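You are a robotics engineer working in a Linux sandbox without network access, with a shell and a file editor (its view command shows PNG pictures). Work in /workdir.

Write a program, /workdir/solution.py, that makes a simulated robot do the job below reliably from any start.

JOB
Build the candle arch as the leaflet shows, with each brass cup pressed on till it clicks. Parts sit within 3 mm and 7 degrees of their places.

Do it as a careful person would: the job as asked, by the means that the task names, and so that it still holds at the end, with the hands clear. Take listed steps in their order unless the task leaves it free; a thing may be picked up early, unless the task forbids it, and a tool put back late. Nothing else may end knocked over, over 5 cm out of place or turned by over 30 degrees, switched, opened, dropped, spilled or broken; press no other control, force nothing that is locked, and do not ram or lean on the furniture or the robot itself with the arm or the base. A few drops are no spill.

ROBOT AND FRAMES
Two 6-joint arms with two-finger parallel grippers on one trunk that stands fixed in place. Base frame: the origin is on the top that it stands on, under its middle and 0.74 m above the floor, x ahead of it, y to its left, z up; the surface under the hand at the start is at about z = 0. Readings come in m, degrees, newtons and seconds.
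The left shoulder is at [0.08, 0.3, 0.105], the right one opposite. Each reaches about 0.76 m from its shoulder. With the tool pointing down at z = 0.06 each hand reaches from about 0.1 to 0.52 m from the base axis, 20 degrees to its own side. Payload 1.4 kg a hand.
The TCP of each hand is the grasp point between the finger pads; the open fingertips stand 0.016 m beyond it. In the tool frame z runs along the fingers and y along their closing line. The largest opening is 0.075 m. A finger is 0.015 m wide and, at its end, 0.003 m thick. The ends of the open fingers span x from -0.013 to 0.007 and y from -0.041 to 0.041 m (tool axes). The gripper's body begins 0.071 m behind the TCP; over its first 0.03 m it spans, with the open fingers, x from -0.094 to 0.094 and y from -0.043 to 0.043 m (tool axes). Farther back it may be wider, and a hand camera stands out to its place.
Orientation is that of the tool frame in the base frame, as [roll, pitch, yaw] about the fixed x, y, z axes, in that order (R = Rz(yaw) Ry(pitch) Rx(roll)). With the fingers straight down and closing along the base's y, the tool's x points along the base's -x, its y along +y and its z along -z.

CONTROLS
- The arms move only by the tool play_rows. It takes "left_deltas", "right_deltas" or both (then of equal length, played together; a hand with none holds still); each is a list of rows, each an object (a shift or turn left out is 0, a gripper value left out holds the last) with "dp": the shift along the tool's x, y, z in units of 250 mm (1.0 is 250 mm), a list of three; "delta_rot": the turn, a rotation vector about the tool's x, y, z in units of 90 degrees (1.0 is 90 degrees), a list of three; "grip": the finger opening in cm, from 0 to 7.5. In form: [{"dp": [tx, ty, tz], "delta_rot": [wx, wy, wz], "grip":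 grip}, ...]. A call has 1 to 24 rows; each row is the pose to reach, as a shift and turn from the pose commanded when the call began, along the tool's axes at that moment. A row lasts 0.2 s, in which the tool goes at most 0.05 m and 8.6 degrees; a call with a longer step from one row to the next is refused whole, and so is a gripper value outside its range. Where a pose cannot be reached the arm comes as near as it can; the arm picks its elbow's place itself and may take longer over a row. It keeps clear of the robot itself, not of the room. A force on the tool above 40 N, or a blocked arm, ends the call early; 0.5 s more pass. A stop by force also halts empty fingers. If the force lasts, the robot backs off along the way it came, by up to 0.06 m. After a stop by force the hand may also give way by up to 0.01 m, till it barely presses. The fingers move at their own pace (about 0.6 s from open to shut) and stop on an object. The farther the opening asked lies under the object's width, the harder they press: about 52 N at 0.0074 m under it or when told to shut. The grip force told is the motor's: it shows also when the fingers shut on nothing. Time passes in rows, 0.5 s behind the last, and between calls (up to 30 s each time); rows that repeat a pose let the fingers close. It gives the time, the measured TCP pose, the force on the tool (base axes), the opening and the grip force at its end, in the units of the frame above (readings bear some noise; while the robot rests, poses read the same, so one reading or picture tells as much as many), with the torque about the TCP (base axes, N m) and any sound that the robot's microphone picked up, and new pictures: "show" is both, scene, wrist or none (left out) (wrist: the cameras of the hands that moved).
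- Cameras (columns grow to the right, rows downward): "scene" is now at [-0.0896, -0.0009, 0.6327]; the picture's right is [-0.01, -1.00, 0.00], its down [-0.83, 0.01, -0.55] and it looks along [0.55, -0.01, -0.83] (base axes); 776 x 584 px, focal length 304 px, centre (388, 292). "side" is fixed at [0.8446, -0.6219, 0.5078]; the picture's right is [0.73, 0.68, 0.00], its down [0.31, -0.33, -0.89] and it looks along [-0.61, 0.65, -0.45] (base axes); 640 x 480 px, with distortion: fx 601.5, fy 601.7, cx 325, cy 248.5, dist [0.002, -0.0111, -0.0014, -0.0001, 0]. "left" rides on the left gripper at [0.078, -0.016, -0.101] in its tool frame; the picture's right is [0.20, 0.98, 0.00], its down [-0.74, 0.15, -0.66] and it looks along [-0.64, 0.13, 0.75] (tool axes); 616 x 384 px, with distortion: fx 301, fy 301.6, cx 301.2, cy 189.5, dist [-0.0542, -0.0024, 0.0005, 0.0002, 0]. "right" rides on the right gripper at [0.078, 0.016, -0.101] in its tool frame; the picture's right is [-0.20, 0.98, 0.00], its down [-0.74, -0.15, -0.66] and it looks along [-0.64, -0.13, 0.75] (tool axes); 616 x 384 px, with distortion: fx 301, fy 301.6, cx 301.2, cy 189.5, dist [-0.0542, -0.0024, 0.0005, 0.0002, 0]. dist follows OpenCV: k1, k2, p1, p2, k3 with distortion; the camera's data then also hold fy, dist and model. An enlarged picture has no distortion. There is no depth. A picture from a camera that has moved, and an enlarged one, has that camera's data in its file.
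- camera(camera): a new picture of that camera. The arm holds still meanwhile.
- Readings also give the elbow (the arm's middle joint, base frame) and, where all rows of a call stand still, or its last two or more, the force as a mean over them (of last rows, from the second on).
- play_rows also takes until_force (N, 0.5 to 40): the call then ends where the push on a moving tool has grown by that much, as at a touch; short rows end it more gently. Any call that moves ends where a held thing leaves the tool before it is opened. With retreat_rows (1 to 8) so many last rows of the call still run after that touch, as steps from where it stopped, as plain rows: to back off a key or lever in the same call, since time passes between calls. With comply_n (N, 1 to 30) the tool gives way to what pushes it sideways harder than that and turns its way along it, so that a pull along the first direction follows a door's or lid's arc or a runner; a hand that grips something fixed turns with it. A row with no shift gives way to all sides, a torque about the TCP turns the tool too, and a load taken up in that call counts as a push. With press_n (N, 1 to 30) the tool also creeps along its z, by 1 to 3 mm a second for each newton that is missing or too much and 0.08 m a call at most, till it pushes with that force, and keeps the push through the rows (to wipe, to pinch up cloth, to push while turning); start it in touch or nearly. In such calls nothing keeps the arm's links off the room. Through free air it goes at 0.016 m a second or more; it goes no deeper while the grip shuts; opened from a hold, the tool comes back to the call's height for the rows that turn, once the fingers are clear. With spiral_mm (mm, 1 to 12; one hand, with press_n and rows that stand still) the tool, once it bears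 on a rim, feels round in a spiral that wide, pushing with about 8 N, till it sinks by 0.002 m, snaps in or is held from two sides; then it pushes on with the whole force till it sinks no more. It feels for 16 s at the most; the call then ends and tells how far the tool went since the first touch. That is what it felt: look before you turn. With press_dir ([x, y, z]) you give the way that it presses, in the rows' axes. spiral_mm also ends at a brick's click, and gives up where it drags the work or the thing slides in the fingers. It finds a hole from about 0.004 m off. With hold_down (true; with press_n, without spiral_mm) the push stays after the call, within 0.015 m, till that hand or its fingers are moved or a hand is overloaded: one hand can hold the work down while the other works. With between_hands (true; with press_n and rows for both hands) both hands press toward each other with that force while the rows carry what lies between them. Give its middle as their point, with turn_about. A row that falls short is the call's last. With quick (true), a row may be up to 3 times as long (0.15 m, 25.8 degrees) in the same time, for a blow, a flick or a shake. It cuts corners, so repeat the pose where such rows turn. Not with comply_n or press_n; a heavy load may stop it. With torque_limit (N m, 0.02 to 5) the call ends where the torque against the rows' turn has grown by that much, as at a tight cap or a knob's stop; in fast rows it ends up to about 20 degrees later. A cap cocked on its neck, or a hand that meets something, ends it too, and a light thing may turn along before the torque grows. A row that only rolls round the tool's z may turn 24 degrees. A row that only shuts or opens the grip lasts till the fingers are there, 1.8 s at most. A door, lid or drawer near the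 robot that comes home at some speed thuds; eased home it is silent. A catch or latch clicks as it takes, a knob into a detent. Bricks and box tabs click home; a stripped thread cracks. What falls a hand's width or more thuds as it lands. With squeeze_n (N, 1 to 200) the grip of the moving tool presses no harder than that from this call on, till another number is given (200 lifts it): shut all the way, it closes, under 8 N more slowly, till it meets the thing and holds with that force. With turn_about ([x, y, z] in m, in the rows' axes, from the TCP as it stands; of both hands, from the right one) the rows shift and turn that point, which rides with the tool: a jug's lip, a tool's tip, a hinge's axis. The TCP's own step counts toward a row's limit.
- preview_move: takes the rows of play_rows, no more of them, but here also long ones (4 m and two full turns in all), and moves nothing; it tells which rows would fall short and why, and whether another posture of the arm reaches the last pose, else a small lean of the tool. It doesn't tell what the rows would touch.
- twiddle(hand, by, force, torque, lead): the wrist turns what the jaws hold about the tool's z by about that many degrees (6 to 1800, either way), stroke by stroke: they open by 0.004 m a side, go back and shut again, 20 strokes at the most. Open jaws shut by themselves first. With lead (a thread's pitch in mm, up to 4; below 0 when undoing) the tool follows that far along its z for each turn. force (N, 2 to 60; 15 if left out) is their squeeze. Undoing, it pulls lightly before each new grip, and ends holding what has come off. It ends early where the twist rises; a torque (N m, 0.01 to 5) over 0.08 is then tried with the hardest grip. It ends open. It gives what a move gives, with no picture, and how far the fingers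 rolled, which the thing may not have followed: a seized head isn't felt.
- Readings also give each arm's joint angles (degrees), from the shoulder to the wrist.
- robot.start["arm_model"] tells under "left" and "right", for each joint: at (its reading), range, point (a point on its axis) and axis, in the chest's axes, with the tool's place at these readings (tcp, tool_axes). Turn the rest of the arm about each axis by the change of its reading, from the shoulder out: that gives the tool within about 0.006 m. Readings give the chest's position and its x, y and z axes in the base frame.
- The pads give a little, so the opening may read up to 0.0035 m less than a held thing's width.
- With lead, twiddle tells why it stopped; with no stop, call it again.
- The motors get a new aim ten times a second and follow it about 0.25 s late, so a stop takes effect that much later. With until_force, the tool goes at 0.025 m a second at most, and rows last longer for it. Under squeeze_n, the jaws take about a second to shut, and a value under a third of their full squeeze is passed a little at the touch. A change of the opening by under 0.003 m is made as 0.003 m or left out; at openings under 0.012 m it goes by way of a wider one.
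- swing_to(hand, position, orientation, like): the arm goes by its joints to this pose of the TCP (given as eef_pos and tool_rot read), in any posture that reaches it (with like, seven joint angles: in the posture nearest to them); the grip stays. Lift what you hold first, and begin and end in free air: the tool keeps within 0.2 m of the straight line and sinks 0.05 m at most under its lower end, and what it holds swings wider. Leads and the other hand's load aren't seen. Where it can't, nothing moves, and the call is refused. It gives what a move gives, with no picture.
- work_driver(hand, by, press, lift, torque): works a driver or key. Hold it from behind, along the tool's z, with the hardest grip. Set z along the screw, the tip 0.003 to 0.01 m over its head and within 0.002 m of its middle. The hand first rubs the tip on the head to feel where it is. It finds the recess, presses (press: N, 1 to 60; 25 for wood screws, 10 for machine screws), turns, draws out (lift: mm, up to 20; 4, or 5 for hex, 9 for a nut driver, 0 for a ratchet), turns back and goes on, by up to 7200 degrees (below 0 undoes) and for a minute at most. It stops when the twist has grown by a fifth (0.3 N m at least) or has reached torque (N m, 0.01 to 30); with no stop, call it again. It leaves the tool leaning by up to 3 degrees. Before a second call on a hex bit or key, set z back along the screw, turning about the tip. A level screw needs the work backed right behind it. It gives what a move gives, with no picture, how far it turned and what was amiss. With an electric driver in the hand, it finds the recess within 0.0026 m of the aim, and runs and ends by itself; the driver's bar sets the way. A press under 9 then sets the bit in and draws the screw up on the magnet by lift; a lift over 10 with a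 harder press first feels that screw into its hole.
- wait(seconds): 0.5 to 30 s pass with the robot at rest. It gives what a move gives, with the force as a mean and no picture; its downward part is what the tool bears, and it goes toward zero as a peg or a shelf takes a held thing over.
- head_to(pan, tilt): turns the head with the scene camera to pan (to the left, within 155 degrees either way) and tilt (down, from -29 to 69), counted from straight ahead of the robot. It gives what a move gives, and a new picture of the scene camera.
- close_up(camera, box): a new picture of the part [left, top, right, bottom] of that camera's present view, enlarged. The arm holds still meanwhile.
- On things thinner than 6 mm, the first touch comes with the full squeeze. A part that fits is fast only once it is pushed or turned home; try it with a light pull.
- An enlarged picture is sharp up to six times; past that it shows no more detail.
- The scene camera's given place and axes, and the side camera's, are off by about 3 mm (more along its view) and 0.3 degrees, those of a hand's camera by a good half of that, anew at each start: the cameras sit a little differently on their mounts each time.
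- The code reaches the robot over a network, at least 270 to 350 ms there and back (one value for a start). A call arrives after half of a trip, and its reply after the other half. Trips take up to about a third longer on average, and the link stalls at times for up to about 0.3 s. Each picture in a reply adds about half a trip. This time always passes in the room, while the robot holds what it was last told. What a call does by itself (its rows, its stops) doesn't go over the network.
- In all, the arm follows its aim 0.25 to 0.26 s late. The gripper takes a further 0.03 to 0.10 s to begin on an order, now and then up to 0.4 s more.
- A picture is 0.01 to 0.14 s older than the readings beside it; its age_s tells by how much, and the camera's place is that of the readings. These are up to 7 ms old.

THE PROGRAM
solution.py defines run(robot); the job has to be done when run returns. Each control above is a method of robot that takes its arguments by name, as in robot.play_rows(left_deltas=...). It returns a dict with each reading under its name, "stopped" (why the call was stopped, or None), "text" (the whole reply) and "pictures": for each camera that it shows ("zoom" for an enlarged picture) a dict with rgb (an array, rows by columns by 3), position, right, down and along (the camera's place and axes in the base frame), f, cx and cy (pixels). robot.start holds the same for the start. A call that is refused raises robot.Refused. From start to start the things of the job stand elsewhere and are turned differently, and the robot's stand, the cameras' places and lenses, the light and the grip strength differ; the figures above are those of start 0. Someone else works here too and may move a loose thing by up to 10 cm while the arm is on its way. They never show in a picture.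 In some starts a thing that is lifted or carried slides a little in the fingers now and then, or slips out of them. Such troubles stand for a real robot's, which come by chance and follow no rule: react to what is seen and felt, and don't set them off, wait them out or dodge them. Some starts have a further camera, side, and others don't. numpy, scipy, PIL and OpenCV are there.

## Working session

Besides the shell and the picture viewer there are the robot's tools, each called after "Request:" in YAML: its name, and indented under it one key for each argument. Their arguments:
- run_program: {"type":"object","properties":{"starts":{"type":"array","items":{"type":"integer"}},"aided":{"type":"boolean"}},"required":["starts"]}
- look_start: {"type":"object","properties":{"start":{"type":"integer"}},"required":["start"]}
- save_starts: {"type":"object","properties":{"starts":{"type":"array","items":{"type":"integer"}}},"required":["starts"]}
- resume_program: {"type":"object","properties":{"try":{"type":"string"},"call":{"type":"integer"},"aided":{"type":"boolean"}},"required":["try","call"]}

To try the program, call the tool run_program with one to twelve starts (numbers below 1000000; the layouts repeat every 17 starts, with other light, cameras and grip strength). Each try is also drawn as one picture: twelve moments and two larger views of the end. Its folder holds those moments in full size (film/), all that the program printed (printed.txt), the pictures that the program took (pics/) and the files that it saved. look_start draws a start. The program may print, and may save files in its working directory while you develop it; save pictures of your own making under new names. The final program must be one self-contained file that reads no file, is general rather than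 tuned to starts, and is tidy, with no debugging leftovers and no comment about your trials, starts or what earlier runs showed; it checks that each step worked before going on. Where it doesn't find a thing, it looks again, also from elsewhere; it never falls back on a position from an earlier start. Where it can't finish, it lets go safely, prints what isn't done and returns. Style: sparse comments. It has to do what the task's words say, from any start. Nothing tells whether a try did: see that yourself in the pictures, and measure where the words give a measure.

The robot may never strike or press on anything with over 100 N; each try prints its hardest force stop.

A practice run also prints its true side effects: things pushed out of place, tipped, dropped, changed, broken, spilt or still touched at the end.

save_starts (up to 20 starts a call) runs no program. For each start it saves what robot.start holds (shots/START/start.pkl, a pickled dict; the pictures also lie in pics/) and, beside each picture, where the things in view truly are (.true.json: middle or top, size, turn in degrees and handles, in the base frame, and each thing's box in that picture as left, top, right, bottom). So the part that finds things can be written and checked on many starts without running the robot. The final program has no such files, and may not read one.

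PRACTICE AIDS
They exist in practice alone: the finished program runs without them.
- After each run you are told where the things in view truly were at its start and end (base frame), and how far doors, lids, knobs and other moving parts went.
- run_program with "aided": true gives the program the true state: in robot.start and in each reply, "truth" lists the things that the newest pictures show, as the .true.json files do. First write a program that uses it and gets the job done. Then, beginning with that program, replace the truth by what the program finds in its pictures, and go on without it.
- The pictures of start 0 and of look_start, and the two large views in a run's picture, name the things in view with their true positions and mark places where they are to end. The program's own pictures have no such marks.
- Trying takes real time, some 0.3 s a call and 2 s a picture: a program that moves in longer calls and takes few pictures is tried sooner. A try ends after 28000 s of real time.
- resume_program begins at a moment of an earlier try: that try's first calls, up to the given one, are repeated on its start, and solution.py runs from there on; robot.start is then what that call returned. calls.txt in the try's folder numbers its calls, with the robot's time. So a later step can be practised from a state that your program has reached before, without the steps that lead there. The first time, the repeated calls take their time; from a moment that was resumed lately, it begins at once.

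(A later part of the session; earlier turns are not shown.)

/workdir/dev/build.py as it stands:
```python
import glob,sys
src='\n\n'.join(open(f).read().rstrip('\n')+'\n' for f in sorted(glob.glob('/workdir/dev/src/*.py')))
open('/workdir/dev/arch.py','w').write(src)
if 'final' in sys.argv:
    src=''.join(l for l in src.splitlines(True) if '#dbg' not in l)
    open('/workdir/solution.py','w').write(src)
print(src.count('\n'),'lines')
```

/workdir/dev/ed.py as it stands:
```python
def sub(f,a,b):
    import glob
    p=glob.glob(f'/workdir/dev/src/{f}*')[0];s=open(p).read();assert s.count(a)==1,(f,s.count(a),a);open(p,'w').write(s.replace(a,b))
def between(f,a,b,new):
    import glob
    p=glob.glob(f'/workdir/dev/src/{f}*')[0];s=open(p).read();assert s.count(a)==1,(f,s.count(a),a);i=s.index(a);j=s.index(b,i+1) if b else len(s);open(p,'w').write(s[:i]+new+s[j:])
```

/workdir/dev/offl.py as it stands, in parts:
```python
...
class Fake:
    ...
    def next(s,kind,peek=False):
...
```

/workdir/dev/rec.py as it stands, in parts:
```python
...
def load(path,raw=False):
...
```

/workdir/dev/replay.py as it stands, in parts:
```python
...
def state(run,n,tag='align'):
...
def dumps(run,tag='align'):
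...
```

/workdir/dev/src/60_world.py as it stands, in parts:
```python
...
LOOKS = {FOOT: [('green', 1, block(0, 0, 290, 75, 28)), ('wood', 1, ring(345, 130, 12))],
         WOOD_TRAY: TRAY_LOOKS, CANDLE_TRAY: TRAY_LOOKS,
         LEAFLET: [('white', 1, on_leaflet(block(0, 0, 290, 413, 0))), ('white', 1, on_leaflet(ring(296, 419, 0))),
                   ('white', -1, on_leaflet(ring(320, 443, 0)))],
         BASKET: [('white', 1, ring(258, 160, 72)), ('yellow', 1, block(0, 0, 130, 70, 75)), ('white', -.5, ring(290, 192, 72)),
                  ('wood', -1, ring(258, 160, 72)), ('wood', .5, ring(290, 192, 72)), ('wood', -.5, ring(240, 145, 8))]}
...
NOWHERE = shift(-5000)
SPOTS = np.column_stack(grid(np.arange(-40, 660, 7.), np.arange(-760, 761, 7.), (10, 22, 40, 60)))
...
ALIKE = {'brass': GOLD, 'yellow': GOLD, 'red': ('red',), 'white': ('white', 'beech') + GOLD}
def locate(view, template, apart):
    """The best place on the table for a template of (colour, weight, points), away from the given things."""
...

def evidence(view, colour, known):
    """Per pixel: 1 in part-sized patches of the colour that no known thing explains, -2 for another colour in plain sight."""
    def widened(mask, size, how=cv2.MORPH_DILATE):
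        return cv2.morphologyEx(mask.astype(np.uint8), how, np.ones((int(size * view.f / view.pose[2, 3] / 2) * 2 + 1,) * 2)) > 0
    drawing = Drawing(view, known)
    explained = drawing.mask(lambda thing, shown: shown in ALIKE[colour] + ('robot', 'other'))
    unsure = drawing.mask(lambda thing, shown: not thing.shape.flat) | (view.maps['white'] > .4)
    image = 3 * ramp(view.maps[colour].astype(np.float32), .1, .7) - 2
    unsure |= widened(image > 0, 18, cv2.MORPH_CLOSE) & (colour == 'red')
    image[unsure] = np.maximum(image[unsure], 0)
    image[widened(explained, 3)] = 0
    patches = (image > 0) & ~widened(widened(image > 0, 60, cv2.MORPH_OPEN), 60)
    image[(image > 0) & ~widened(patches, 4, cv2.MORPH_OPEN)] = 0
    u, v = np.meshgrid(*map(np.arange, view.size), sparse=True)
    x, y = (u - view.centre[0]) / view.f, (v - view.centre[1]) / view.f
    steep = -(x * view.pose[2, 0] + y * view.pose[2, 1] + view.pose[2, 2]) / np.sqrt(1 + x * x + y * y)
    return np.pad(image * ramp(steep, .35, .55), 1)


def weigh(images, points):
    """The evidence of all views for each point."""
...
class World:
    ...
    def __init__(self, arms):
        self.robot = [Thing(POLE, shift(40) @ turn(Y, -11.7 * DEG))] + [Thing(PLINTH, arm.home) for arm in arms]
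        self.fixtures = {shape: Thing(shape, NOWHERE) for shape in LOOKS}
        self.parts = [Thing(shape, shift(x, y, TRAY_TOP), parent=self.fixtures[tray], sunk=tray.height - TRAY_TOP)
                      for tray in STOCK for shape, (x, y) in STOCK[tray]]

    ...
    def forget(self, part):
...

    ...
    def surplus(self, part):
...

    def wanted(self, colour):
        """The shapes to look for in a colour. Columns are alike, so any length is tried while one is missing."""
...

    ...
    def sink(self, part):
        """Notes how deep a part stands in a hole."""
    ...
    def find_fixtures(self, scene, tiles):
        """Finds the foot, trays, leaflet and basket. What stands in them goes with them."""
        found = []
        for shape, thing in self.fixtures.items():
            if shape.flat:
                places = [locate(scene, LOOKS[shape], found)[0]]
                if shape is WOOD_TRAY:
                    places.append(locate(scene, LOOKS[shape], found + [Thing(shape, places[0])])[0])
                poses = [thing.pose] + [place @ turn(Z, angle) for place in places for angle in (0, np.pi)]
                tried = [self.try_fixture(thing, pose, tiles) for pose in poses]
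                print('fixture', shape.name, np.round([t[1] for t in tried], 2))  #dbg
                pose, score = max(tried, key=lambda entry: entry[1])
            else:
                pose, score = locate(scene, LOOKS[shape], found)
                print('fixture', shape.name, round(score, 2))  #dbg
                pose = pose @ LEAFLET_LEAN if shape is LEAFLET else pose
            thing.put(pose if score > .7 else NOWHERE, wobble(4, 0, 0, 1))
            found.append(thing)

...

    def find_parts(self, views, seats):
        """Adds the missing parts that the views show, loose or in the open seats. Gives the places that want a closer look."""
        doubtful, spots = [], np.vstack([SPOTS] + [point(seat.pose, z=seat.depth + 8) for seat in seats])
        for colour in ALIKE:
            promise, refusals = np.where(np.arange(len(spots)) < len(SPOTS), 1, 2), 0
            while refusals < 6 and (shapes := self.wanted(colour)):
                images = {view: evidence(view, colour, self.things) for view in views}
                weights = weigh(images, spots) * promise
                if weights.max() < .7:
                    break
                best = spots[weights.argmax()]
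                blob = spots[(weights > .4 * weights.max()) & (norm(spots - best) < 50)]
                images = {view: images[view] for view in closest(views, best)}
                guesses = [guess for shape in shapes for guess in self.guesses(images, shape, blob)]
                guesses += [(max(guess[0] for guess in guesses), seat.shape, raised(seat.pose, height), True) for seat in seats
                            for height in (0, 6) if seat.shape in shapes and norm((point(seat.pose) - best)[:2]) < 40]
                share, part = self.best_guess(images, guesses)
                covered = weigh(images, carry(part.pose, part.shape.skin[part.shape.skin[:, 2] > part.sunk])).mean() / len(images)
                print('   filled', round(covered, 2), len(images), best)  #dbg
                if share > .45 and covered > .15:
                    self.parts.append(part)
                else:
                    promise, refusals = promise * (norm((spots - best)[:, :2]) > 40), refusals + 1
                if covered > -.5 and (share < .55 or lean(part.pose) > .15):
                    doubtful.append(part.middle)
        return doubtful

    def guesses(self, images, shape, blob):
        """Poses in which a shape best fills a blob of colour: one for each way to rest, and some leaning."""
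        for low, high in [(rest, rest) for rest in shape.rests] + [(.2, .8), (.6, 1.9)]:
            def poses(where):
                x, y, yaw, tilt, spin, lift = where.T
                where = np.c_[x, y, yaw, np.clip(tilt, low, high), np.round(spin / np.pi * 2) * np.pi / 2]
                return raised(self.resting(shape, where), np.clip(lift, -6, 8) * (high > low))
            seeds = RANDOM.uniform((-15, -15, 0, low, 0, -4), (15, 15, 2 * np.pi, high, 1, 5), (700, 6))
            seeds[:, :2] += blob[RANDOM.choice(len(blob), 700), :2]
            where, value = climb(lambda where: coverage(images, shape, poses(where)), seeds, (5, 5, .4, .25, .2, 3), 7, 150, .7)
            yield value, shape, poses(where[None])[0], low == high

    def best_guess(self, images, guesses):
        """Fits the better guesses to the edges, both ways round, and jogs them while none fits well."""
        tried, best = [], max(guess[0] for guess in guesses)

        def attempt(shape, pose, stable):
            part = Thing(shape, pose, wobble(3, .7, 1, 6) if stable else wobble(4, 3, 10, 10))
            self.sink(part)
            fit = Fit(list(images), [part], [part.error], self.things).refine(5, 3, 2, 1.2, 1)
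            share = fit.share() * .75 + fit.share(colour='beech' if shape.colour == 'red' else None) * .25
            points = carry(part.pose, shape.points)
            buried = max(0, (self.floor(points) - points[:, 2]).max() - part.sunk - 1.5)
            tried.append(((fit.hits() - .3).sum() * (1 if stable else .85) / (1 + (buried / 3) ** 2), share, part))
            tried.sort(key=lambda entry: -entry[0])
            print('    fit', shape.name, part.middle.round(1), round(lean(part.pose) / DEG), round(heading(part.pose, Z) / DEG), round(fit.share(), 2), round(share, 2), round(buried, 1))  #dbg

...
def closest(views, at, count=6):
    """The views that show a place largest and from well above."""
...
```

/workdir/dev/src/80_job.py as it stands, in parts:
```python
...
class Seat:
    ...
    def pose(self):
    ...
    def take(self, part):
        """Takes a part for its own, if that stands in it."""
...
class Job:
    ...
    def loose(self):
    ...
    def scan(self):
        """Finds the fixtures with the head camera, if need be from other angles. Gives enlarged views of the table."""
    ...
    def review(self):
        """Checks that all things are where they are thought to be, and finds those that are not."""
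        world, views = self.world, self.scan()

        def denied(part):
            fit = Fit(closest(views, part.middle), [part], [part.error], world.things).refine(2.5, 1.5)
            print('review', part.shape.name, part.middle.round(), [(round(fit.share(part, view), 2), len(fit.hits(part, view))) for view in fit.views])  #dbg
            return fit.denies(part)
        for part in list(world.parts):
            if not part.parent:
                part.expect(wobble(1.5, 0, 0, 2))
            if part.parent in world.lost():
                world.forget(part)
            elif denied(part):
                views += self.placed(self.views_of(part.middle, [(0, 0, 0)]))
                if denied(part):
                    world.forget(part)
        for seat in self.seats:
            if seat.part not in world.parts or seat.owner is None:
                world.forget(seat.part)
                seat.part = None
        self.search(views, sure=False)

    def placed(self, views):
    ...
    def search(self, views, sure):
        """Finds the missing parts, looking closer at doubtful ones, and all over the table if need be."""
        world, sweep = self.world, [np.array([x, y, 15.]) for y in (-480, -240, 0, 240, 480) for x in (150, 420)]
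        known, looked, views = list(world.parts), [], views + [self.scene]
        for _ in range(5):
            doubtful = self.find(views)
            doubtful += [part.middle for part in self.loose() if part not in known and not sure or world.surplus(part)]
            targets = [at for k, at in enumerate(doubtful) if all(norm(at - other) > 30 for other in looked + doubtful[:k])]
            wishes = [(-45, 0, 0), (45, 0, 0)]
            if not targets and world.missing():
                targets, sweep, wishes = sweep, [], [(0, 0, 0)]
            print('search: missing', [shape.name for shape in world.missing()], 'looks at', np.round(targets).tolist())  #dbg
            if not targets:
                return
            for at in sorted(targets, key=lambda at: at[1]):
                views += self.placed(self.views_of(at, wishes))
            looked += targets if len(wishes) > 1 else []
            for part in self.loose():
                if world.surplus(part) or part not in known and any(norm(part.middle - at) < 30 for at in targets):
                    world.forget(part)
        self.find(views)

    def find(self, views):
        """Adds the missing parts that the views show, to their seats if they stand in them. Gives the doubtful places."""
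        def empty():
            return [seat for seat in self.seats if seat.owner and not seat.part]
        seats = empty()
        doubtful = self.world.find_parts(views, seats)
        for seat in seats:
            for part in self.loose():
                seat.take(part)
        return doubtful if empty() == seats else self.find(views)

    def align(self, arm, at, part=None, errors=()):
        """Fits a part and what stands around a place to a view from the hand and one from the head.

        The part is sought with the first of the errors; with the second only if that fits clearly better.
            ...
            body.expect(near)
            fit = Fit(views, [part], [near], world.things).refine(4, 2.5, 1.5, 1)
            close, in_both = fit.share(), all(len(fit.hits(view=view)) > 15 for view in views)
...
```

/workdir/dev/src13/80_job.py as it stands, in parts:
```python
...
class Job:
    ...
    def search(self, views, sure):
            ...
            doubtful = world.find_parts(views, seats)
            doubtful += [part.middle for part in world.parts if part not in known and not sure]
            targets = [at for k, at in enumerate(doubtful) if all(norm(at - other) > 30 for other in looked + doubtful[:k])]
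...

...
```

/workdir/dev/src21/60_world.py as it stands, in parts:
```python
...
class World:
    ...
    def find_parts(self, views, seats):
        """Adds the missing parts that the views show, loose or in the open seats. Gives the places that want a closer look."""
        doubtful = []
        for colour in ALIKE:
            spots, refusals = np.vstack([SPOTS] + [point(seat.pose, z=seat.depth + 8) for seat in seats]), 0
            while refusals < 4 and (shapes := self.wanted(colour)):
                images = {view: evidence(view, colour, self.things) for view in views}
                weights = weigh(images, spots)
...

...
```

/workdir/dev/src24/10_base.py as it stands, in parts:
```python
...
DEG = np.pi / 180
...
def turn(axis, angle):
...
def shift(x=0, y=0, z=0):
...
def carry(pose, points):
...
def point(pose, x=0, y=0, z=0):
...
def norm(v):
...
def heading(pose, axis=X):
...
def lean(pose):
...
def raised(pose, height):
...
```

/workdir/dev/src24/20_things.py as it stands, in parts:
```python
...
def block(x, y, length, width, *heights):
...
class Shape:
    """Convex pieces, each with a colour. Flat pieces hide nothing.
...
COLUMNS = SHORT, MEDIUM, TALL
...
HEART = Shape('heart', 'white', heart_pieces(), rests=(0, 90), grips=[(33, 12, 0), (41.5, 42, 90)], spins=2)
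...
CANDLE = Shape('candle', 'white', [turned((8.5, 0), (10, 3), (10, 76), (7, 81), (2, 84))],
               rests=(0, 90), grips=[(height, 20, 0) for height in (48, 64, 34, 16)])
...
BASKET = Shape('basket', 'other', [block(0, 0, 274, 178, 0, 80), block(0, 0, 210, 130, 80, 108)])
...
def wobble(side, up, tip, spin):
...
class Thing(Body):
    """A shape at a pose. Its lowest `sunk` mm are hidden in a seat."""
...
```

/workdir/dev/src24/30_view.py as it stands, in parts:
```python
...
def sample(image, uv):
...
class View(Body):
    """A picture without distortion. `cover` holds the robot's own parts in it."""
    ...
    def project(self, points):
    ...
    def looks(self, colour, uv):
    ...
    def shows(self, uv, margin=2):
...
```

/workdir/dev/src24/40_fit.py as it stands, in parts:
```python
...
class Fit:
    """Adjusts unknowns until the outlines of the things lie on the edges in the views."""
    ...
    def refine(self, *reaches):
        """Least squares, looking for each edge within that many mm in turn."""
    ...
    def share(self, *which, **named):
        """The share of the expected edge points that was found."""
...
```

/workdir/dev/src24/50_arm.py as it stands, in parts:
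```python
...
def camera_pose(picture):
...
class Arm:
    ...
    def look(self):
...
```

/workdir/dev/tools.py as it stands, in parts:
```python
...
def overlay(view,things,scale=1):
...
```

View /workdir/dev/m.png

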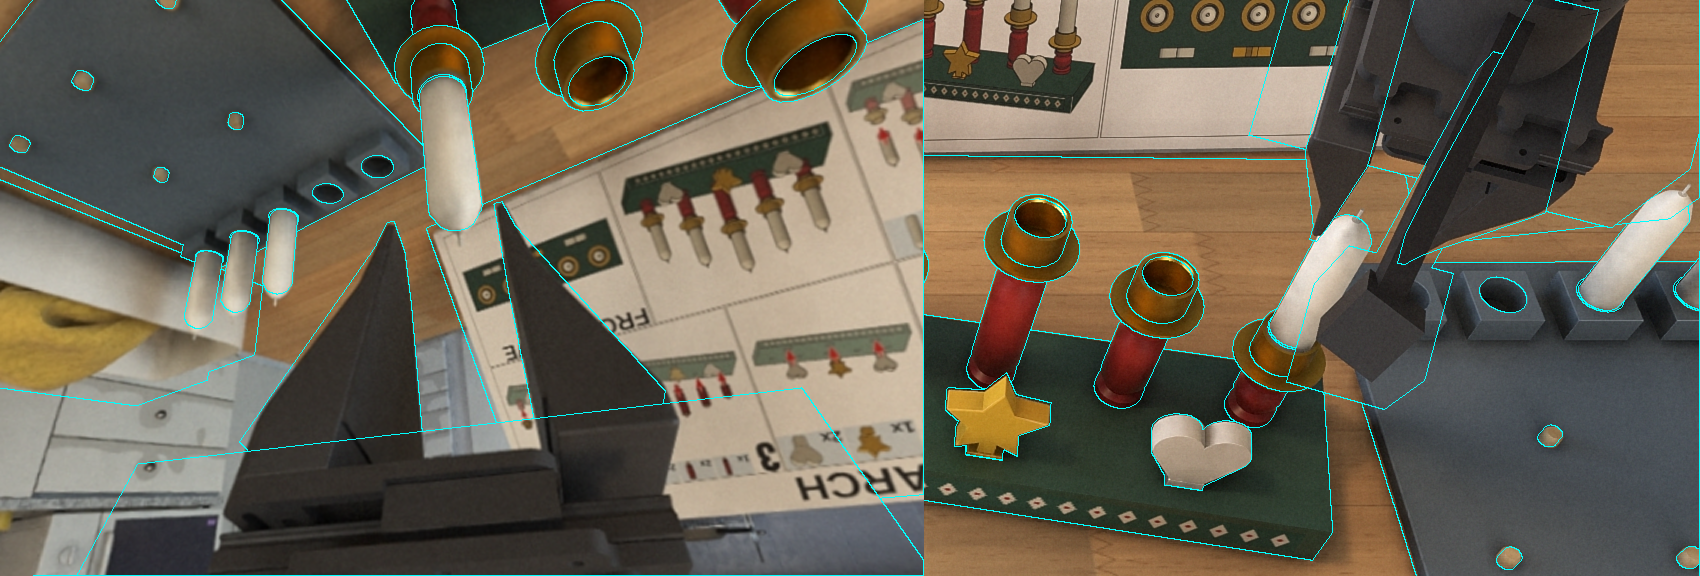

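View /workdir/dev/m2.png

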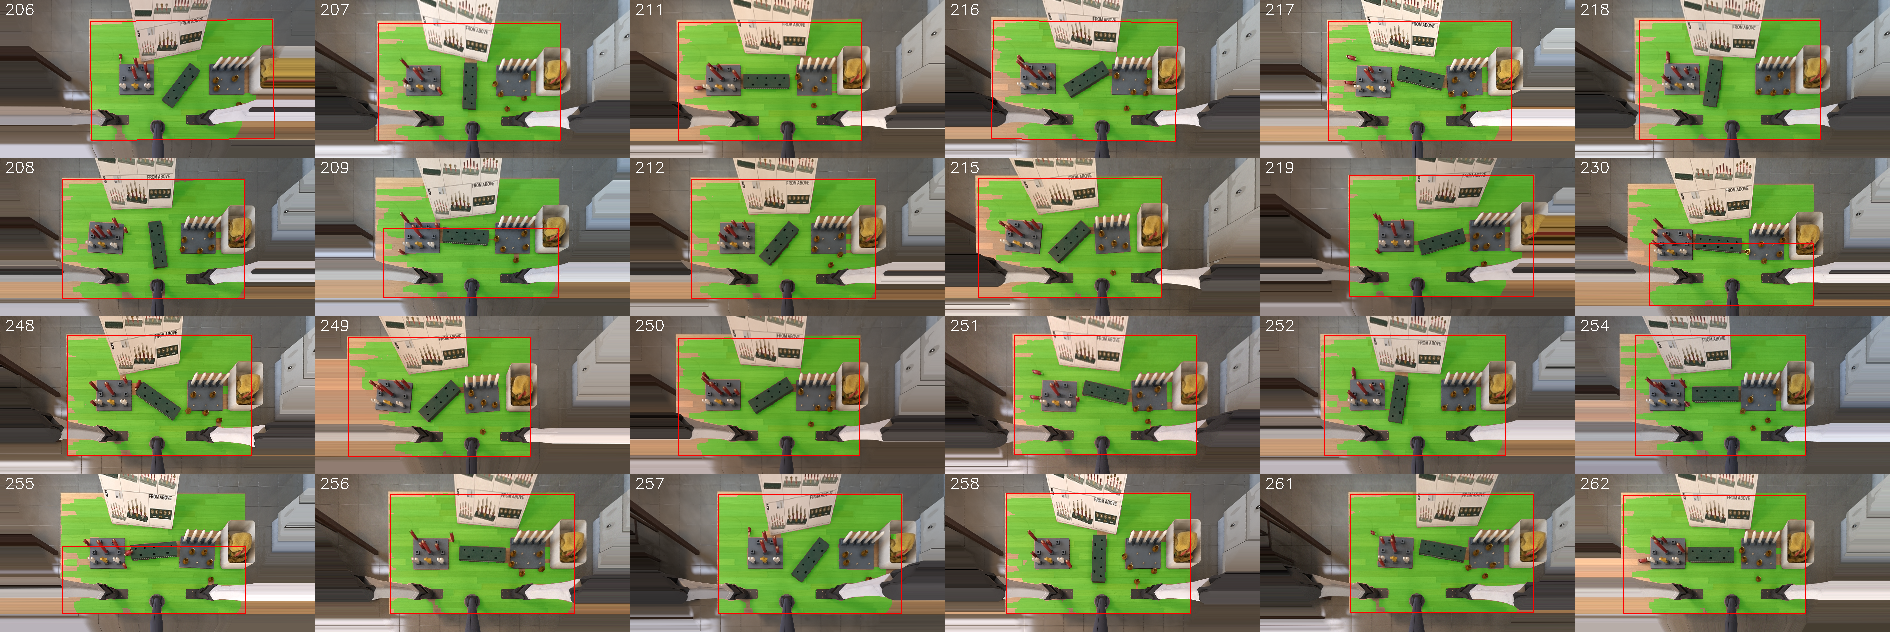

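```bash
cd /workdir/dev; export OMP_NUM_THREADS=1 OPENBLAS_NUM_THREADS=1; python3 - <<'EOF'
from ed import sub
sub('60','''def evidence(view, colour, known):''','''def table_top(view):
    """The rectangle around the light wood in a view from above."""
    x, y = np.meshgrid(np.arange(-300, 900, 7.), np.arange(-1100, 1100, 7.))
    uv = view.project(np.dstack([x, y, 0 * x]))
    wood = view.shows(uv) & (view.looks('wood', uv) > .4) & (sample(view.rgb, uv)[..., 0] > 90)
    wood = cv2.morphologyEx(wood.astype(np.uint8), cv2.MORPH_OPEN, np.ones((9, 9))) > 0
    middle, size, angle = cv2.minAreaRect(np.c_[x[wood], y[wood]].astype(np.float32))
    return Thing(Shape('table', 'wood', [], [('wood', block(0, 0, *size, 0))]), shift(*middle) @ turn(Z, angle * DEG))


def evidence(view, colour, known):''')
sub('60','''    image[widened(explained, 3)] = 0
''','''    # Beyond the table, the floor looks white.
    image[widened(explained | (drawing.index < 0) & (colour == 'white'), 3)] = 0
''')
sub('60','''        self.fixtures = {shape: Thing(shape, NOWHERE) for shape in LOOKS}
''','''        self.fixtures, self.table = {shape: Thing(shape, NOWHERE) for shape in LOOKS}, None
''')
sub('60','''        found = []
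        for shape, thing in self.fixtures.items():''','''        found, self.table = [], self.table or table_top(scene)
        for shape, thing in self.fixtures.items():''')
sub('60','''        doubtful, spots = [], np.vstack([SPOTS] + [point(seat.pose, z=seat.depth + 8) for seat in seats])
        for colour in ALIKE:
''','''        doubtful = []
        for colour in ALIKE:
            spots = np.vstack([SPOTS] + [point(seat.pose, z=z) for seat in seats if seat.shape.colour == colour
                                         for z in np.linspace(seat.depth, seat.shape.height, 6)[1:-1]])
''')
sub('60','''evidence(view, colour, self.things) for view''','''evidence(view, colour, self.things + [self.table]) for view''')
sub('80','''        for seat in self.seats:
            if seat.part not in world.parts or seat.owner is None:
                world.forget(seat.part)
                seat.part = None
        self.search(views, sure=False)
''','''        self.search(views, sure=False)
''')
sub('80','''        known, looked, views = list(world.parts), [], views + [self.scene]
''','''        self.vacate()
        known, looked, views = list(world.parts), [], views + [self.scene]
''')
sub('80','''[part.middle for part in self.loose() if part not in known and not sure''','''[part.middle for part in world.parts if part not in known and not sure''')
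sub('80','''            for part in self.loose():
                if world.surplus(part) or part not in known and any(norm(part.middle - at) < 30 for at in targets):
                    world.forget(part)
        self.find(views)
''','''            for part in world.parts:
                if world.surplus(part) or part not in known and any(norm(part.middle - at) < 30 for at in targets):
                    world.forget(part)
            self.vacate()
        self.find(views)

    def vacate(self):
        """Empties the seats whose parts are gone, and those on top of them."""
        for seat in self.seats:
            if seat.part not in self.world.parts or seat.owner is None:
                self.world.forget(seat.part)
                seat.part = None
''')
EOF
python3 build.py; python3 - <<'EOF'
from tools import *
out=[]
for r in sorted(glob.glob('/workdir/runs/03[3478]_*')):
    p=sorted(glob.glob(r+'/pics/00[1-9]_scene.png'))[0];d=json.load(open(p[:-3]+'json'));d['rgb']=cv2.imread(p)[...,::-1].copy()
    v=View(d,camera_pose(d),None);t=table_top(v);print(r[-3:],np.ptp(t.shape.points,axis=0).round(),point(t.pose).round(),round(heading(t.pose)/DEG,1))
    im=overlay(v,[t]);im=cv2.resize(im[100:500],(310,160),interpolation=cv2.INTER_AREA);out.append(im)
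cv2.imwrite('m2.png',np.vstack([np.hstack(out[k:k+6]) for k in range(0,24,6)]))
EOF
python3 t261.py 2>&1 | sed 's/np.float64//g' | grep -v "    fit\|^review\|^fixture" | cut -c1-130 | head -30
```

```text
1756 lines
206 [1288.  833.    0.] [ 348. -169.    0.] 90.0
207 [ 833. 1281.    0.] [333.  23.   0.] 0.0
211 [ 844. 1284.    0.] [338. 124.   0.] 0.7
216 [1289.  844.    0.] [347. 128.   0.] 89.6
217 [1302.  840.    0.] [337. -29.   0.] 90.0
218 [1295.  847.    0.] [348.  30.   0.] 90.0
208 [1281.  833.    0.] [334.  24.   0.] 90.0
209 [ 833. 1274.    0.] [340.  34.   0.] 0.0
212 [ 833. 1288.    0.] [333.  27.   0.] 0.0
215 [ 847. 1295.    0.] [347. 233.   0.] 0.0
219 [1344.  847.    0.] [ 354. -197.    0.] 90.0
230 [1295.  847.    0.] [292.  80.   0.] 90.0
248 [ 840. 1316.    0.] [344. -29.   0.] 0.0
249 [1274.  826.    0.] [337. 230.   0.] 90.0
250 [1274.  840.    0.] [344. 132.   0.] 90.0
251 [1302.  840.    0.] [351. -29.   0.] 90.0
252 [1288.  847.    0.] [348.  27.   0.] 90.0
254 [1295.  840.    0.] [344. 136.   0.] 90.0
255 [ 840. 1288.    0.] [344.  27.   0.] 0.0
256 [1330.  847.    0.] [348. -78.   0.] 90.0
257 [1372.  847.    0.] [ 348. -197.    0.] 90.0
258 [1288.  847.    0.] [348.  27.   0.] 90.0
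261 [1344.  840.    0.] [ 351. -197.    0.] 90.0
262 [1281.  840.    0.] [344. 128.   0.] 90.0
[array([388., -55.,  70.]), array([ 345., -292.,   70.])]
Traceback (most recent call last):
  File "/workdir/dev/t261.py", line 13, in <module>
    job.review();print(job.left_to_do(),[p.middle.round() for p in job.loose()])
    ~~~~~~~~~~^^
  File "/workdir/dev/arch.py", line 1391, in review
    world, views = self.world, self.scan()
                               ~~~~~~~~~^^
  File "/workdir/dev/arch.py", line 1352, in scan
    self.world.find_fixtures(self.scene, tiles)
    ~~~~~~~~~~~~~~~~~~~~~~~~^^^^^^^^^^^^^^^^^^^
  File "/workdir/dev/arch.py", line 968, in find_fixtures
    found, self.table = [], self.table or table_top(scene)
                            ^^^^^^^^^^
AttributeError: 'World' object has no attribute 'table'
```

```bash
cd /workdir/dev; export OMP_NUM_THREADS=1 OPENBLAS_NUM_THREADS=1; echo "World.table=None" >> tools.py; python3 t261.py 2>&1 | sed 's/np.float64//g' | grep -v "^review\|^fixture" | cut -c1-150 | head -40; nproc; free -g | head -2
```

```text
[array([388., -55.,  70.]), array([ 345., -292.,   70.])]
    fit candle [ 371.7 -309.4   70.8] 43 -32 0.65 0.65 0
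    fit candle [ 370.  -308.2   72. ] 132 148 0.65 0.65 0
    fit candle [ 346.1 -292.7  111.7] 1 -39 0.88 0.88 0
    fit candle [ 342.1 -290.   117.4] 1 151 0.92 0.92 0
    fit candle [ 343.7 -288.2   63.5] 52 -41 0.38 0.38 0
    fit candle [ 343.2 -288.    63.7] 127 140 0.36 0.36 0
   BEST candle [ 342.1 -290.   117.4] 1 [((0.92), (49.1), 1), ((0.88), (44.8), 1), ((0.65), (15.1), 132), ((0.65), (14.7), 43)] 6
   filled 1.0 2 [ 344.75 -292.25  113.13]
search: missing [] looks at [[342.0, -290.0, 117.0]]
hand views right [ 342. -290.  117.] 2 573
    fit candle [ 331.2 -282.7   76.3] 33 -34 0.34 0.34 0
    fit candle [ 329.5 -281.5   72.1] 145 146 0.39 0.39 0
    fit candle [ 345.4 -292.4  112.1] 0 -70 0.85 0.85 0
    fit candle [ 345.3 -292.4  116.6] 0 -61 0.71 0.71 0
    fit candle [ 333.3 -284.5   71.6] 31 -33 0.35 0.35 0
    fit candle [ 335.4 -285.9   67.6] 158 148 0.36 0.36 0
   BEST candle [ 345.4 -292.4  112.1] 0 [((0.85), (97.0), 0), ((0.71), (71.2), 0), ((0.39), (9.8), 145), ((0.36), (8.1), 158)] 6
   filled 0.9 4 [ 344.75 -292.25  113.13]
search: missing [] looks at []
['placing a candle', 'placing a candle', 'placing a candle'] [array([ 417., -578.,   50.]), array([ 417., -530.,   50.]), array([ 417., -482.,   50.])
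1
               total        used        free      shared  buff/cache   available
Mem:               3           0           3           0           0           3
```

```bash
cd /workdir/dev; export OMP_NUM_THREADS=1 OPENBLAS_NUM_THREADS=1; cat > t_refind.py <<'EOF'
from replay import *
A.print=lambda *a:None
Job.park=lambda s,a:None
def test(run):
    n=dumps(run,'review')[-1];job,_=state(run,n,'review');L=job.robot.L
    job.robot.n=next(i for i in range(n,len(L)) if L[i][0]=='head_to')-1
    for arm in job.arms: arm.reading=L[job.robot.n][2]
    views=job.scan()+[job.scene];parts=list(job.world.parts);held=[s.part for s in job.seats];out=[]
    for k in ks:
        job.world.parts=list(parts)
        for s,p in zip(job.seats,held): s.part=p
        job.world.forget(held[k]);job.vacate();known=list(job.world.parts);t=time.time()
        d=job.find(views);new=[p for p in job.world.parts if p not in known]
        miss=min([norm(p.middle-held[k].middle) for p in new if p.shape is held[k].shape]+[999])
        out.append(f"{k}:{'ok' if not any(s.part is None for s in job.seats) else 'SEATED' if job.seats[k].part else round(miss)}")
    print(run,*out,flush=True)
ks=[int(k) for k in sys.argv[1].split(',')]
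for run in sys.argv[2:]: test(run)
EOF
time timeout 560 python3 t_refind.py 0,1,2,13,14,15,16,17 $(ls ../runs | grep "^03[56]" | grep -v 237)
```

```text
035_start207 0:999 1:19 2:3 13:542 14:6 15:561 16:6 17:641
035_start209 0:ok 1:ok 2:ok 13:ok 14:ok 15:664 16:ok 17:642
035_start218 0:ok 1:ok 2:ok 13:ok 14:692 15:ok 16:ok 17:6
035_start219 0:ok 1:ok 2:ok 13:ok 14:7 15:ok 16:6 17:173
035_start226 0:ok 1:ok 2:ok 13:ok 14:ok 15:682 16:ok 17:619
035_start236 0:ok 1:ok 2:ok 13:6 14:6 15:ok 16:6 17:171
036_start221 0:ok 1:ok 2:ok 13:6 14:ok 15:ok 16:ok 17:591
036_start222 0:ok 1:ok 2:ok 13:7 14:6 15:ok 16:ok 17:191
036_start227 0:ok 1:ok 2:ok 13:ok 14:6 15:ok 16:6 17:999
036_start231 0:ok 1:ok 2:ok 13:ok 14:ok 15:6 16:ok 17:165
036_start247 0:ok 1:ok 2:ok 13:ok 14:6 15:ok 16:6 17:168
real	2m29.075s
user	2m23.667s
sys	0m3.799s
```

```bash
cd /workdir/dev; export OMP_NUM_THREADS=1 OPENBLAS_NUM_THREADS=1
cat > t_edge.py <<'EOF'
from replay import *
A.print=lambda *a:None
Job.park=lambda s,a:None
def shares(w,views,seat):
    out=[]
    for h in (0,6):
        p=Thing(seat.shape,raised(seat.pose,h),wobble(3,.7,1,6));w.sink(p)
        f=Fit(closest(views,p.middle),[p],[p.error],w.things).refine(5,3,2,1.2,1);out.append(f.share())
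    return max(out)
for run in sys.argv[1:]:
    n=dumps(run,'review')[-1];job,_=state(run,n,'review');L=job.robot.L
    job.robot.n=next(i for i in range(n,len(L)) if L[i][0]=='head_to')-1
    for arm in job.arms: arm.reading=L[job.robot.n][2]
    views=job.scan()+[job.scene];parts=list(job.world.parts);pres=[]
    for k in (1,2,13,14,15,16,17):
        job.world.parts=[p for p in parts if p is not job.seats[k].part];pres.append(shares(job.world,views,job.seats[k]))
    # absent: the first scan, with the final seats
    job.robot.n=next(i for i in range(len(L)) if L[i][0]=='head_to')-1
    seats=job.seats;foot=job.foot.pose.copy();job.world.find_fixtures=lambda *a:None
    views=job.scan()+[job.scene];job.world.parts=[p for p in parts if p.shape not in (CANDLE,HEART)]
    print(run,np.round(pres,2),'absent',np.round([shares(job.world,views,seats[k]) for k in (1,2,13,14,15,16,17)],2),flush=True)
EOF
timeout 500 python3 t_edge.py $(ls ../runs | grep "^03[256]" | grep -v 237)
python3 - <<'EOF' | sed 's/np.float64//g' | grep -v "    fit" | cut -c1-120
from replay import *
Job.park=lambda s,a:None
out=[]
for run,k in (('035_start207',13),('035_start207',0),('035_start219',17),('035_start209',15)):
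    n=dumps(run,'review')[-1];job,_=state(run,n,'review');L=job.robot.L
    job.robot.n=next(i for i in range(n,len(L)) if L[i][0]=='head_to')-1
    for arm in job.arms: arm.reading=L[job.robot.n][2]
    views=job.scan()+[job.scene];part=job.seats[k].part;job.world.forget(part);job.vacate();print(run,k,part.middle.round())
    for v in views:
        e=evidence(v,part.shape.colour,job.world.things+[job.world.table])[1:-1,1:-1];im=v.rgb[...,::-1].copy()
        im[e>.1]=im[e>.1]*.3+np.array([0,255,0])*.7;out.append(cv2.resize(im,(440,330)))
    job.find(views)
cv2.imwrite('m.png',np.vstack([np.hstack(out[k:k+4]) for k in range(0,16,4)]))
EOF
```

```text
032_start187 [0.87 0.89 0.94 0.92 0.81 0.73 0.72] absent [0.18 0.15 0.05 0.1  0.09 0.02 0.14]
032_start188 [0.85 0.9  0.84 0.92 0.85 0.93 0.82] absent [0.17 0.18 0.02 0.07 0.08 0.05 0.06]
032_start193 [0.91 0.89 0.86 0.85 0.79 0.9  0.79] absent [0.18 0.21 0.08 0.18 0.08 0.12 0.2 ]
032_start196 [0.88 0.9  0.82 0.85 0.76 0.85 0.75] absent [0.2  0.21 0.15 0.14 0.13 0.07 0.1 ]
032_start197 [0.91 0.94 0.83 0.89 0.88 0.91 0.91] absent [0.23 0.19 0.12 0.11 0.07 0.06 0.04]
032_start203 [0.93 0.93 0.85 0.89 0.8  0.86 0.71] absent [0.2  0.16 0.08 0.11 0.11 0.1  0.14]
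035_start207 [0.7  0.8  0.61 0.92 0.72 0.93 0.9 ] absent [0.25 0.27 0.08 0.05 0.09 0.09 0.1 ]
035_start209 [0.91 0.89 0.74 0.92 0.69 0.8  0.67] absent [0.19 0.19 0.15 0.09 0.19 0.07 0.2 ]
035_start218 [0.91 0.79 0.92 0.69 0.88 0.79 0.9 ] absent [0.23 0.25 0.12 0.2  0.18 0.15 0.1 ]
035_start219 [0.9  0.87 0.88 0.86 0.9  0.92 0.9 ] absent [0.18 0.25 0.11 0.07 0.03 0.05 0.04]
035_start226 [0.86 0.86 0.72 0.93 0.67 0.77 0.68] absent [0.18 0.17 0.15 0.07 0.18 0.05 0.16]
035_start236 [0.89 0.86 0.88 0.94 0.88 0.92 0.93] absent [0.17 0.26 0.12 0.05 0.04 0.06 0.05]
036_start221 [0.89 0.88 0.92 0.92 0.83 0.77 0.69] absent [0.17 0.18 0.04 0.12 0.08 0.02 0.07]
036_start222 [0.89 0.89 0.82 0.91 0.89 0.94 0.84] absent [0.17 0.18 0.03 0.1  0.06 0.06 0.08]
036_start227 [0.89 0.91 0.84 0.95 0.79 0.9  0.82] absent [0.16 0.21 0.08 0.16 0.09 0.1  0.19]
036_start231 [0.9  0.92 0.81 0.87 0.88 0.91 0.9 ] absent [0.21 0.16 0.09 0.06 0.08 0.05 0.04]
036_start247 [0.95 0.93 0.82 0.87 0.79 0.87 0.72] absent [0.18 0.17 0.14 0.13 0.11 0.06 0.08]
fixture foot [1.74 0.78 1.05]
fixture wood tray [1.89 0.59 0.68 1.9  0.98]
fixture candle tray [2.92 2.92 0.58]
fixture leaflet 1.52
fixture basket 1.21
035_start207 13 [408.  -3. 112.]
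   BEST candle [ 546.3 -569.6   10.1] 90 [((0.67), (17.6), 90), ((0.64), (16.1), 90), ((0.69), (15.7), 67), ((0.69), (15
   filled 0.74 2 [ 492. -557.   60.]
fixture foot [1.74 0.78 1.05]
fixture wood tray [1.89 0.59 0.68 1.89 0.97]
fixture candle tray [2.92 2.92 0.58]
fixture leaflet 1.53
fixture basket 1.21
035_start207 0 [290.  44.  45.]
   BEST star [286.2  45.8  50.8] 2 [((0.77), (81.4), 2), ((0.78), (77.9), 2), ((0.7), (71.2), 2), ((0.71), (61.2), 48)] 
   filled -0.06 2 [289.34  44.61  37.6 ]
   BEST star [297.8  46.   52.2] 31 [((0.72), (18.3), 31), ((0.74), (14.1), 31), ((0.76), (3.1), 121)] 3
   filled 0.0 2 [331.  45.  10.]
fixture foot [2.3  2.32 0.72]
fixture wood tray [1.97 1.97 0.99 0.53 0.59]
fixture candle tray [2.89 0.51 2.89]
fixture leaflet 1.6
fixture basket 0.88
035_start219 17 [ 317. -160.  161.]
   BEST candle [ 318.3 -160.5   70. ] 0 [((0.0), (0.0), 0)] 1
   filled 0.0 3 [ 316.69 -159.89  162.65]
   BEST candle [ 436.2 -204.2   41.8] 6 [((0.52), (21.3), 6), ((0.5), (20.9), 1), ((0.52), (20.4), 8), ((0.55), (18.5), 
   filled 0.86 3 [ 394. -200.   60.]
fixture foot [2.64 2.53 0.99]
fixture wood tray [1.92 0.53 0.59 1.93 1.01]
fixture candle tray [2.91 2.92 0.61]
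fixture leaflet 1.46
fixture basket 1.3
035_start209 15 [362. 103. 136.]
   BEST candle [223.8 597.9  10.6] 110 [((0.24), (-0.3), 110), ((0.24), (-0.6), 73), ((0.22), (-1.2), 107), ((0.17), (-5
   filled 0.13 2 [198. 584.  60.]
   BEST candle [231.7 626.4  37.2] 131 [((0.25), (-0.8), 131), ((0.21), (-2.0), 47), ((0.21), (-2.3), 133), ((0.18), (-3
   filled 0.31 1 [212. 626.  40.]
   BEST candle [310.3 622.1   7.8] 114 [((0.08), (-0.7), 114), ((0.09), (-0.8), 70), ((0.08), (-0.9), 113), ((0.27), (-1
   filled -0.1 2 [275. 584.  60.]
   BEST candle [326.7 667.3  41.6] 141 [((0.24), (-3.0), 141), ((0.23), (-3.1), 38), ((0.22), (-3.8), 139), ((0.22), (-4
   filled 0.47 2 [282. 626.  40.]
   BEST candle [315.1 611.3  11.5] 86 [((0.18), (-8.4), 86), ((0.18), (-8.4), 86), ((0.18), (-8.6), 94), ((0.18), (-8.7)
   filled 0.54 2 [324. 640.  10.]
   BEST candle [ 552.4 -537.1    9.4] 90 [((0.72), (20.0), 90), ((0.77), (19.8), 85), ((0.75), (19.0), 91), ((0.73), (18
   filled 0.75 2 [ 499. -543.   60.]
```

View /workdir/dev/m.png

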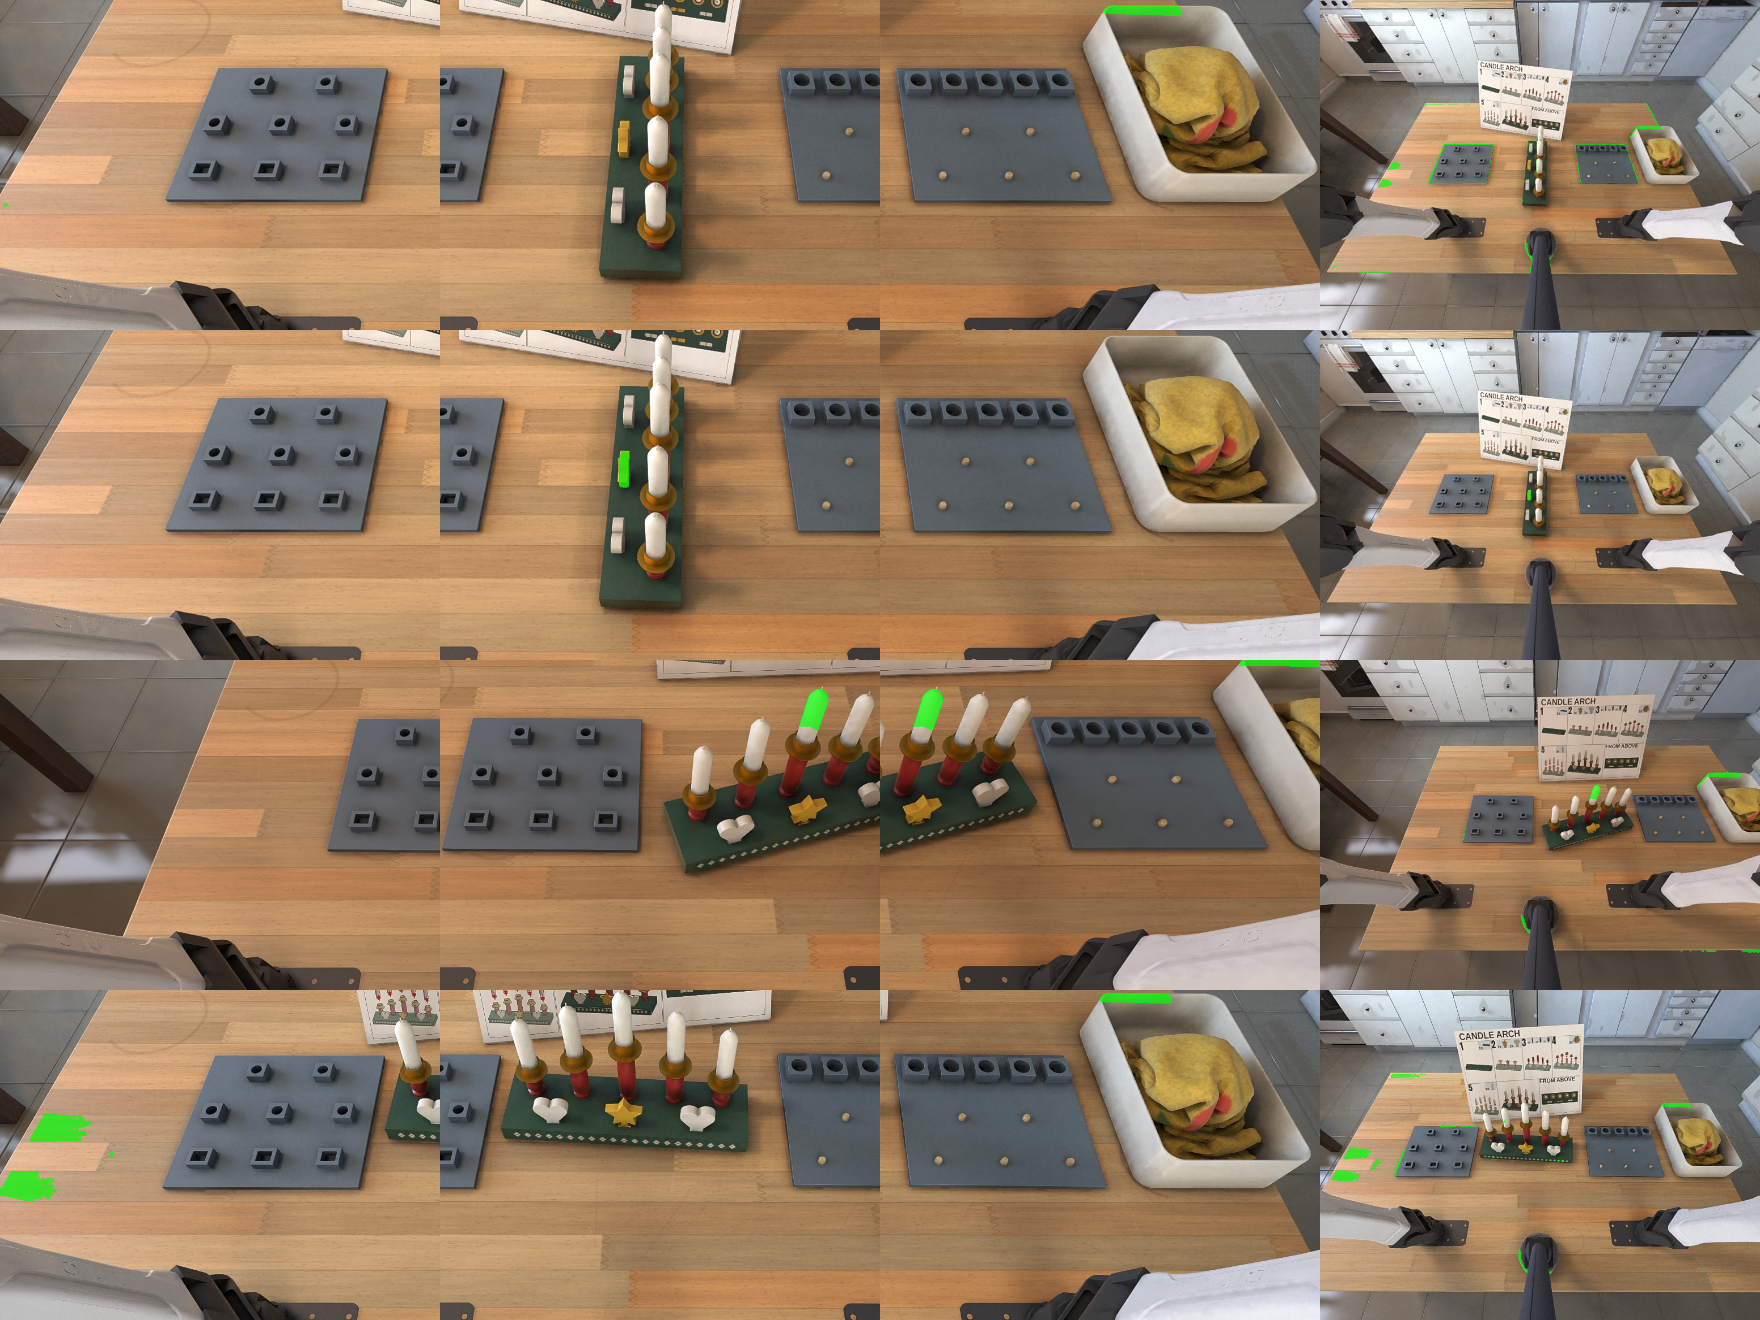

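```bash
cd /workdir/dev; export OMP_NUM_THREADS=1 OPENBLAS_NUM_THREADS=1; python3 - <<'EOF'
from ed import sub,between
between('60','''    def find_parts(self, views, seats):''','''    def guesses(''','''    def find_seated(self, views, seats):
        """Adds the missing parts whose edges show in or just over the open seats."""
        for seat in seats:
            shapes = [shape for shape in self.wanted(seat.shape.colour) if shape is seat.shape or shape in COLUMNS]
            if shapes:
                guesses = [(1, shape, raised(seat.pose, height), True) for shape in shapes for height in (0, 6)]
                share, part = self.best_guess(closest(views, point(seat.pose, z=seat.depth + 10)), guesses)
                if share > .5:
                    self.parts.append(part)

    def find_loose(self, views):
        """Adds the missing parts that show as patches of their colour. Gives the places that want a closer look."""
        doubtful = []
        for colour in ALIKE:
            untried, refusals = np.ones(len(SPOTS)), 0
            while refusals < 8 and (shapes := self.wanted(colour)):
                images = {view: evidence(view, colour, self.things + [self.table]) for view in views}
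                weights = weigh(images, SPOTS) * untried
                if weights.max() < .7:
                    break
                best = SPOTS[weights.argmax()]
                blob = SPOTS[(weights > .4 * weights.max()) & (norm(SPOTS - best) < 50)]
                images = {view: images[view] for view in closest(views, best)}
                share, part = self.best_guess(list(images), [guess for shape in shapes for guess in self.guesses(images, shape, blob)])
                covered = weigh(images, carry(part.pose, part.shape.skin[part.shape.skin[:, 2] > part.sunk])).mean() / len(images)
                print('   filled', round(covered, 2), len(images), best)  #dbg
                if share > .45 and covered > .15:
                    self.parts.append(part)
                else:
                    untried, refusals = untried * (norm((SPOTS - best)[:, :2]) > 40), refusals + 1
                if covered > -.5 and (share < .55 or lean(part.pose) > .15):
                    doubtful.append(part.middle)
        return doubtful

''')
sub('60','def best_guess(self, images, guesses):','def best_guess(self, views, guesses):')
sub('60','fit = Fit(list(images), [part]','fit = Fit(views, [part]')
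between('80','''    def find(self, views):''','''    def align(''','''    def find(self, views):
        """Adds the missing parts that the views show, to their seats if they stand in them. Gives the doubtful places."""
        for seat in self.seats:
            if seat.owner and not seat.part:
                self.world.find_seated(views, seat)
                for part in self.loose():
                    seat.take(part)
        return self.world.find_loose(views)

''')
between('60','''    def find_seated(self, views, seats):''','''    def find_loose(''','''    def find_seated(self, views, seat):
        """Adds a missing part, if its edges show in or just over an open seat."""
        shapes = [shape for shape in self.wanted(seat.shape.colour) if shape is seat.shape or shape in COLUMNS]
        if shapes and not any(norm(point(part.pose) - point(seat.pose)) < 15 for part in self.parts if not part.parent):
            guesses = [(1, shape, raised(seat.pose, height), True) for shape in shapes for height in (0, 6)]
            share, part = self.best_guess(closest(views, point(seat.pose, z=seat.depth + 10)), guesses)
            if share > .5:
                self.parts.append(part)

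''')
EOF
python3 build.py; python3 - <<'EOF'
from tools import *
out=[]
for r in sorted(glob.glob('/workdir/runs/03[78]_*')):
    p=sorted(glob.glob(r+'/pics/00[1-9]_scene.png'))[0];d=json.load(open(p[:-3]+'json'));d['rgb']=cv2.imread(p)[...,::-1].copy()
    v=View(d,camera_pose(d),None);pose,sc=locate(v,LOOKS[BASKET],[]);t=Thing(BASKET,pose);print(r[-3:],point(pose).round(),round(heading(pose)/DEG),round(sc,2))
    u=v.project([t.middle])[0].astype(int);im=overlay(v,[t],2);im=cv2.copyMakeBorder(im,200,200,200,200,0);out.append(im[u[1]*2+50:u[1]*2+350,u[0]*2:u[0]*2+400])
cv2.imwrite('m2.png',np.vstack([np.hstack(out[k:k+4]) for k in range(0,12,4)]))
EOF
grep -l basket ../shots/*/pics/000_scene.true.json | wc -l
```

```text
1758 lines
248 [ 335. -565.    0.] -2 1.25
249 [ 334. -307.    0.] -4 1.35
250 [ 333. -414.    0.] -3 1.35
251 [ 336. -562.    0.] -1 1.2
252 [ 340. -521.    0.] -2 1.25
254 [ 333. -416.    0.] 0 1.31
255 [ 334. -514.    0.] -1 1.27
256 [ 369. -620.    0.] 2 1.22
257 [ 363. -714.    0.] 1 1.14
258 [ 336. -517.    0.] -1 1.29
261 [ 372. -711.    0.] -91 0.99
262 [ 332. -418.    0.] 0 1.33
0
```

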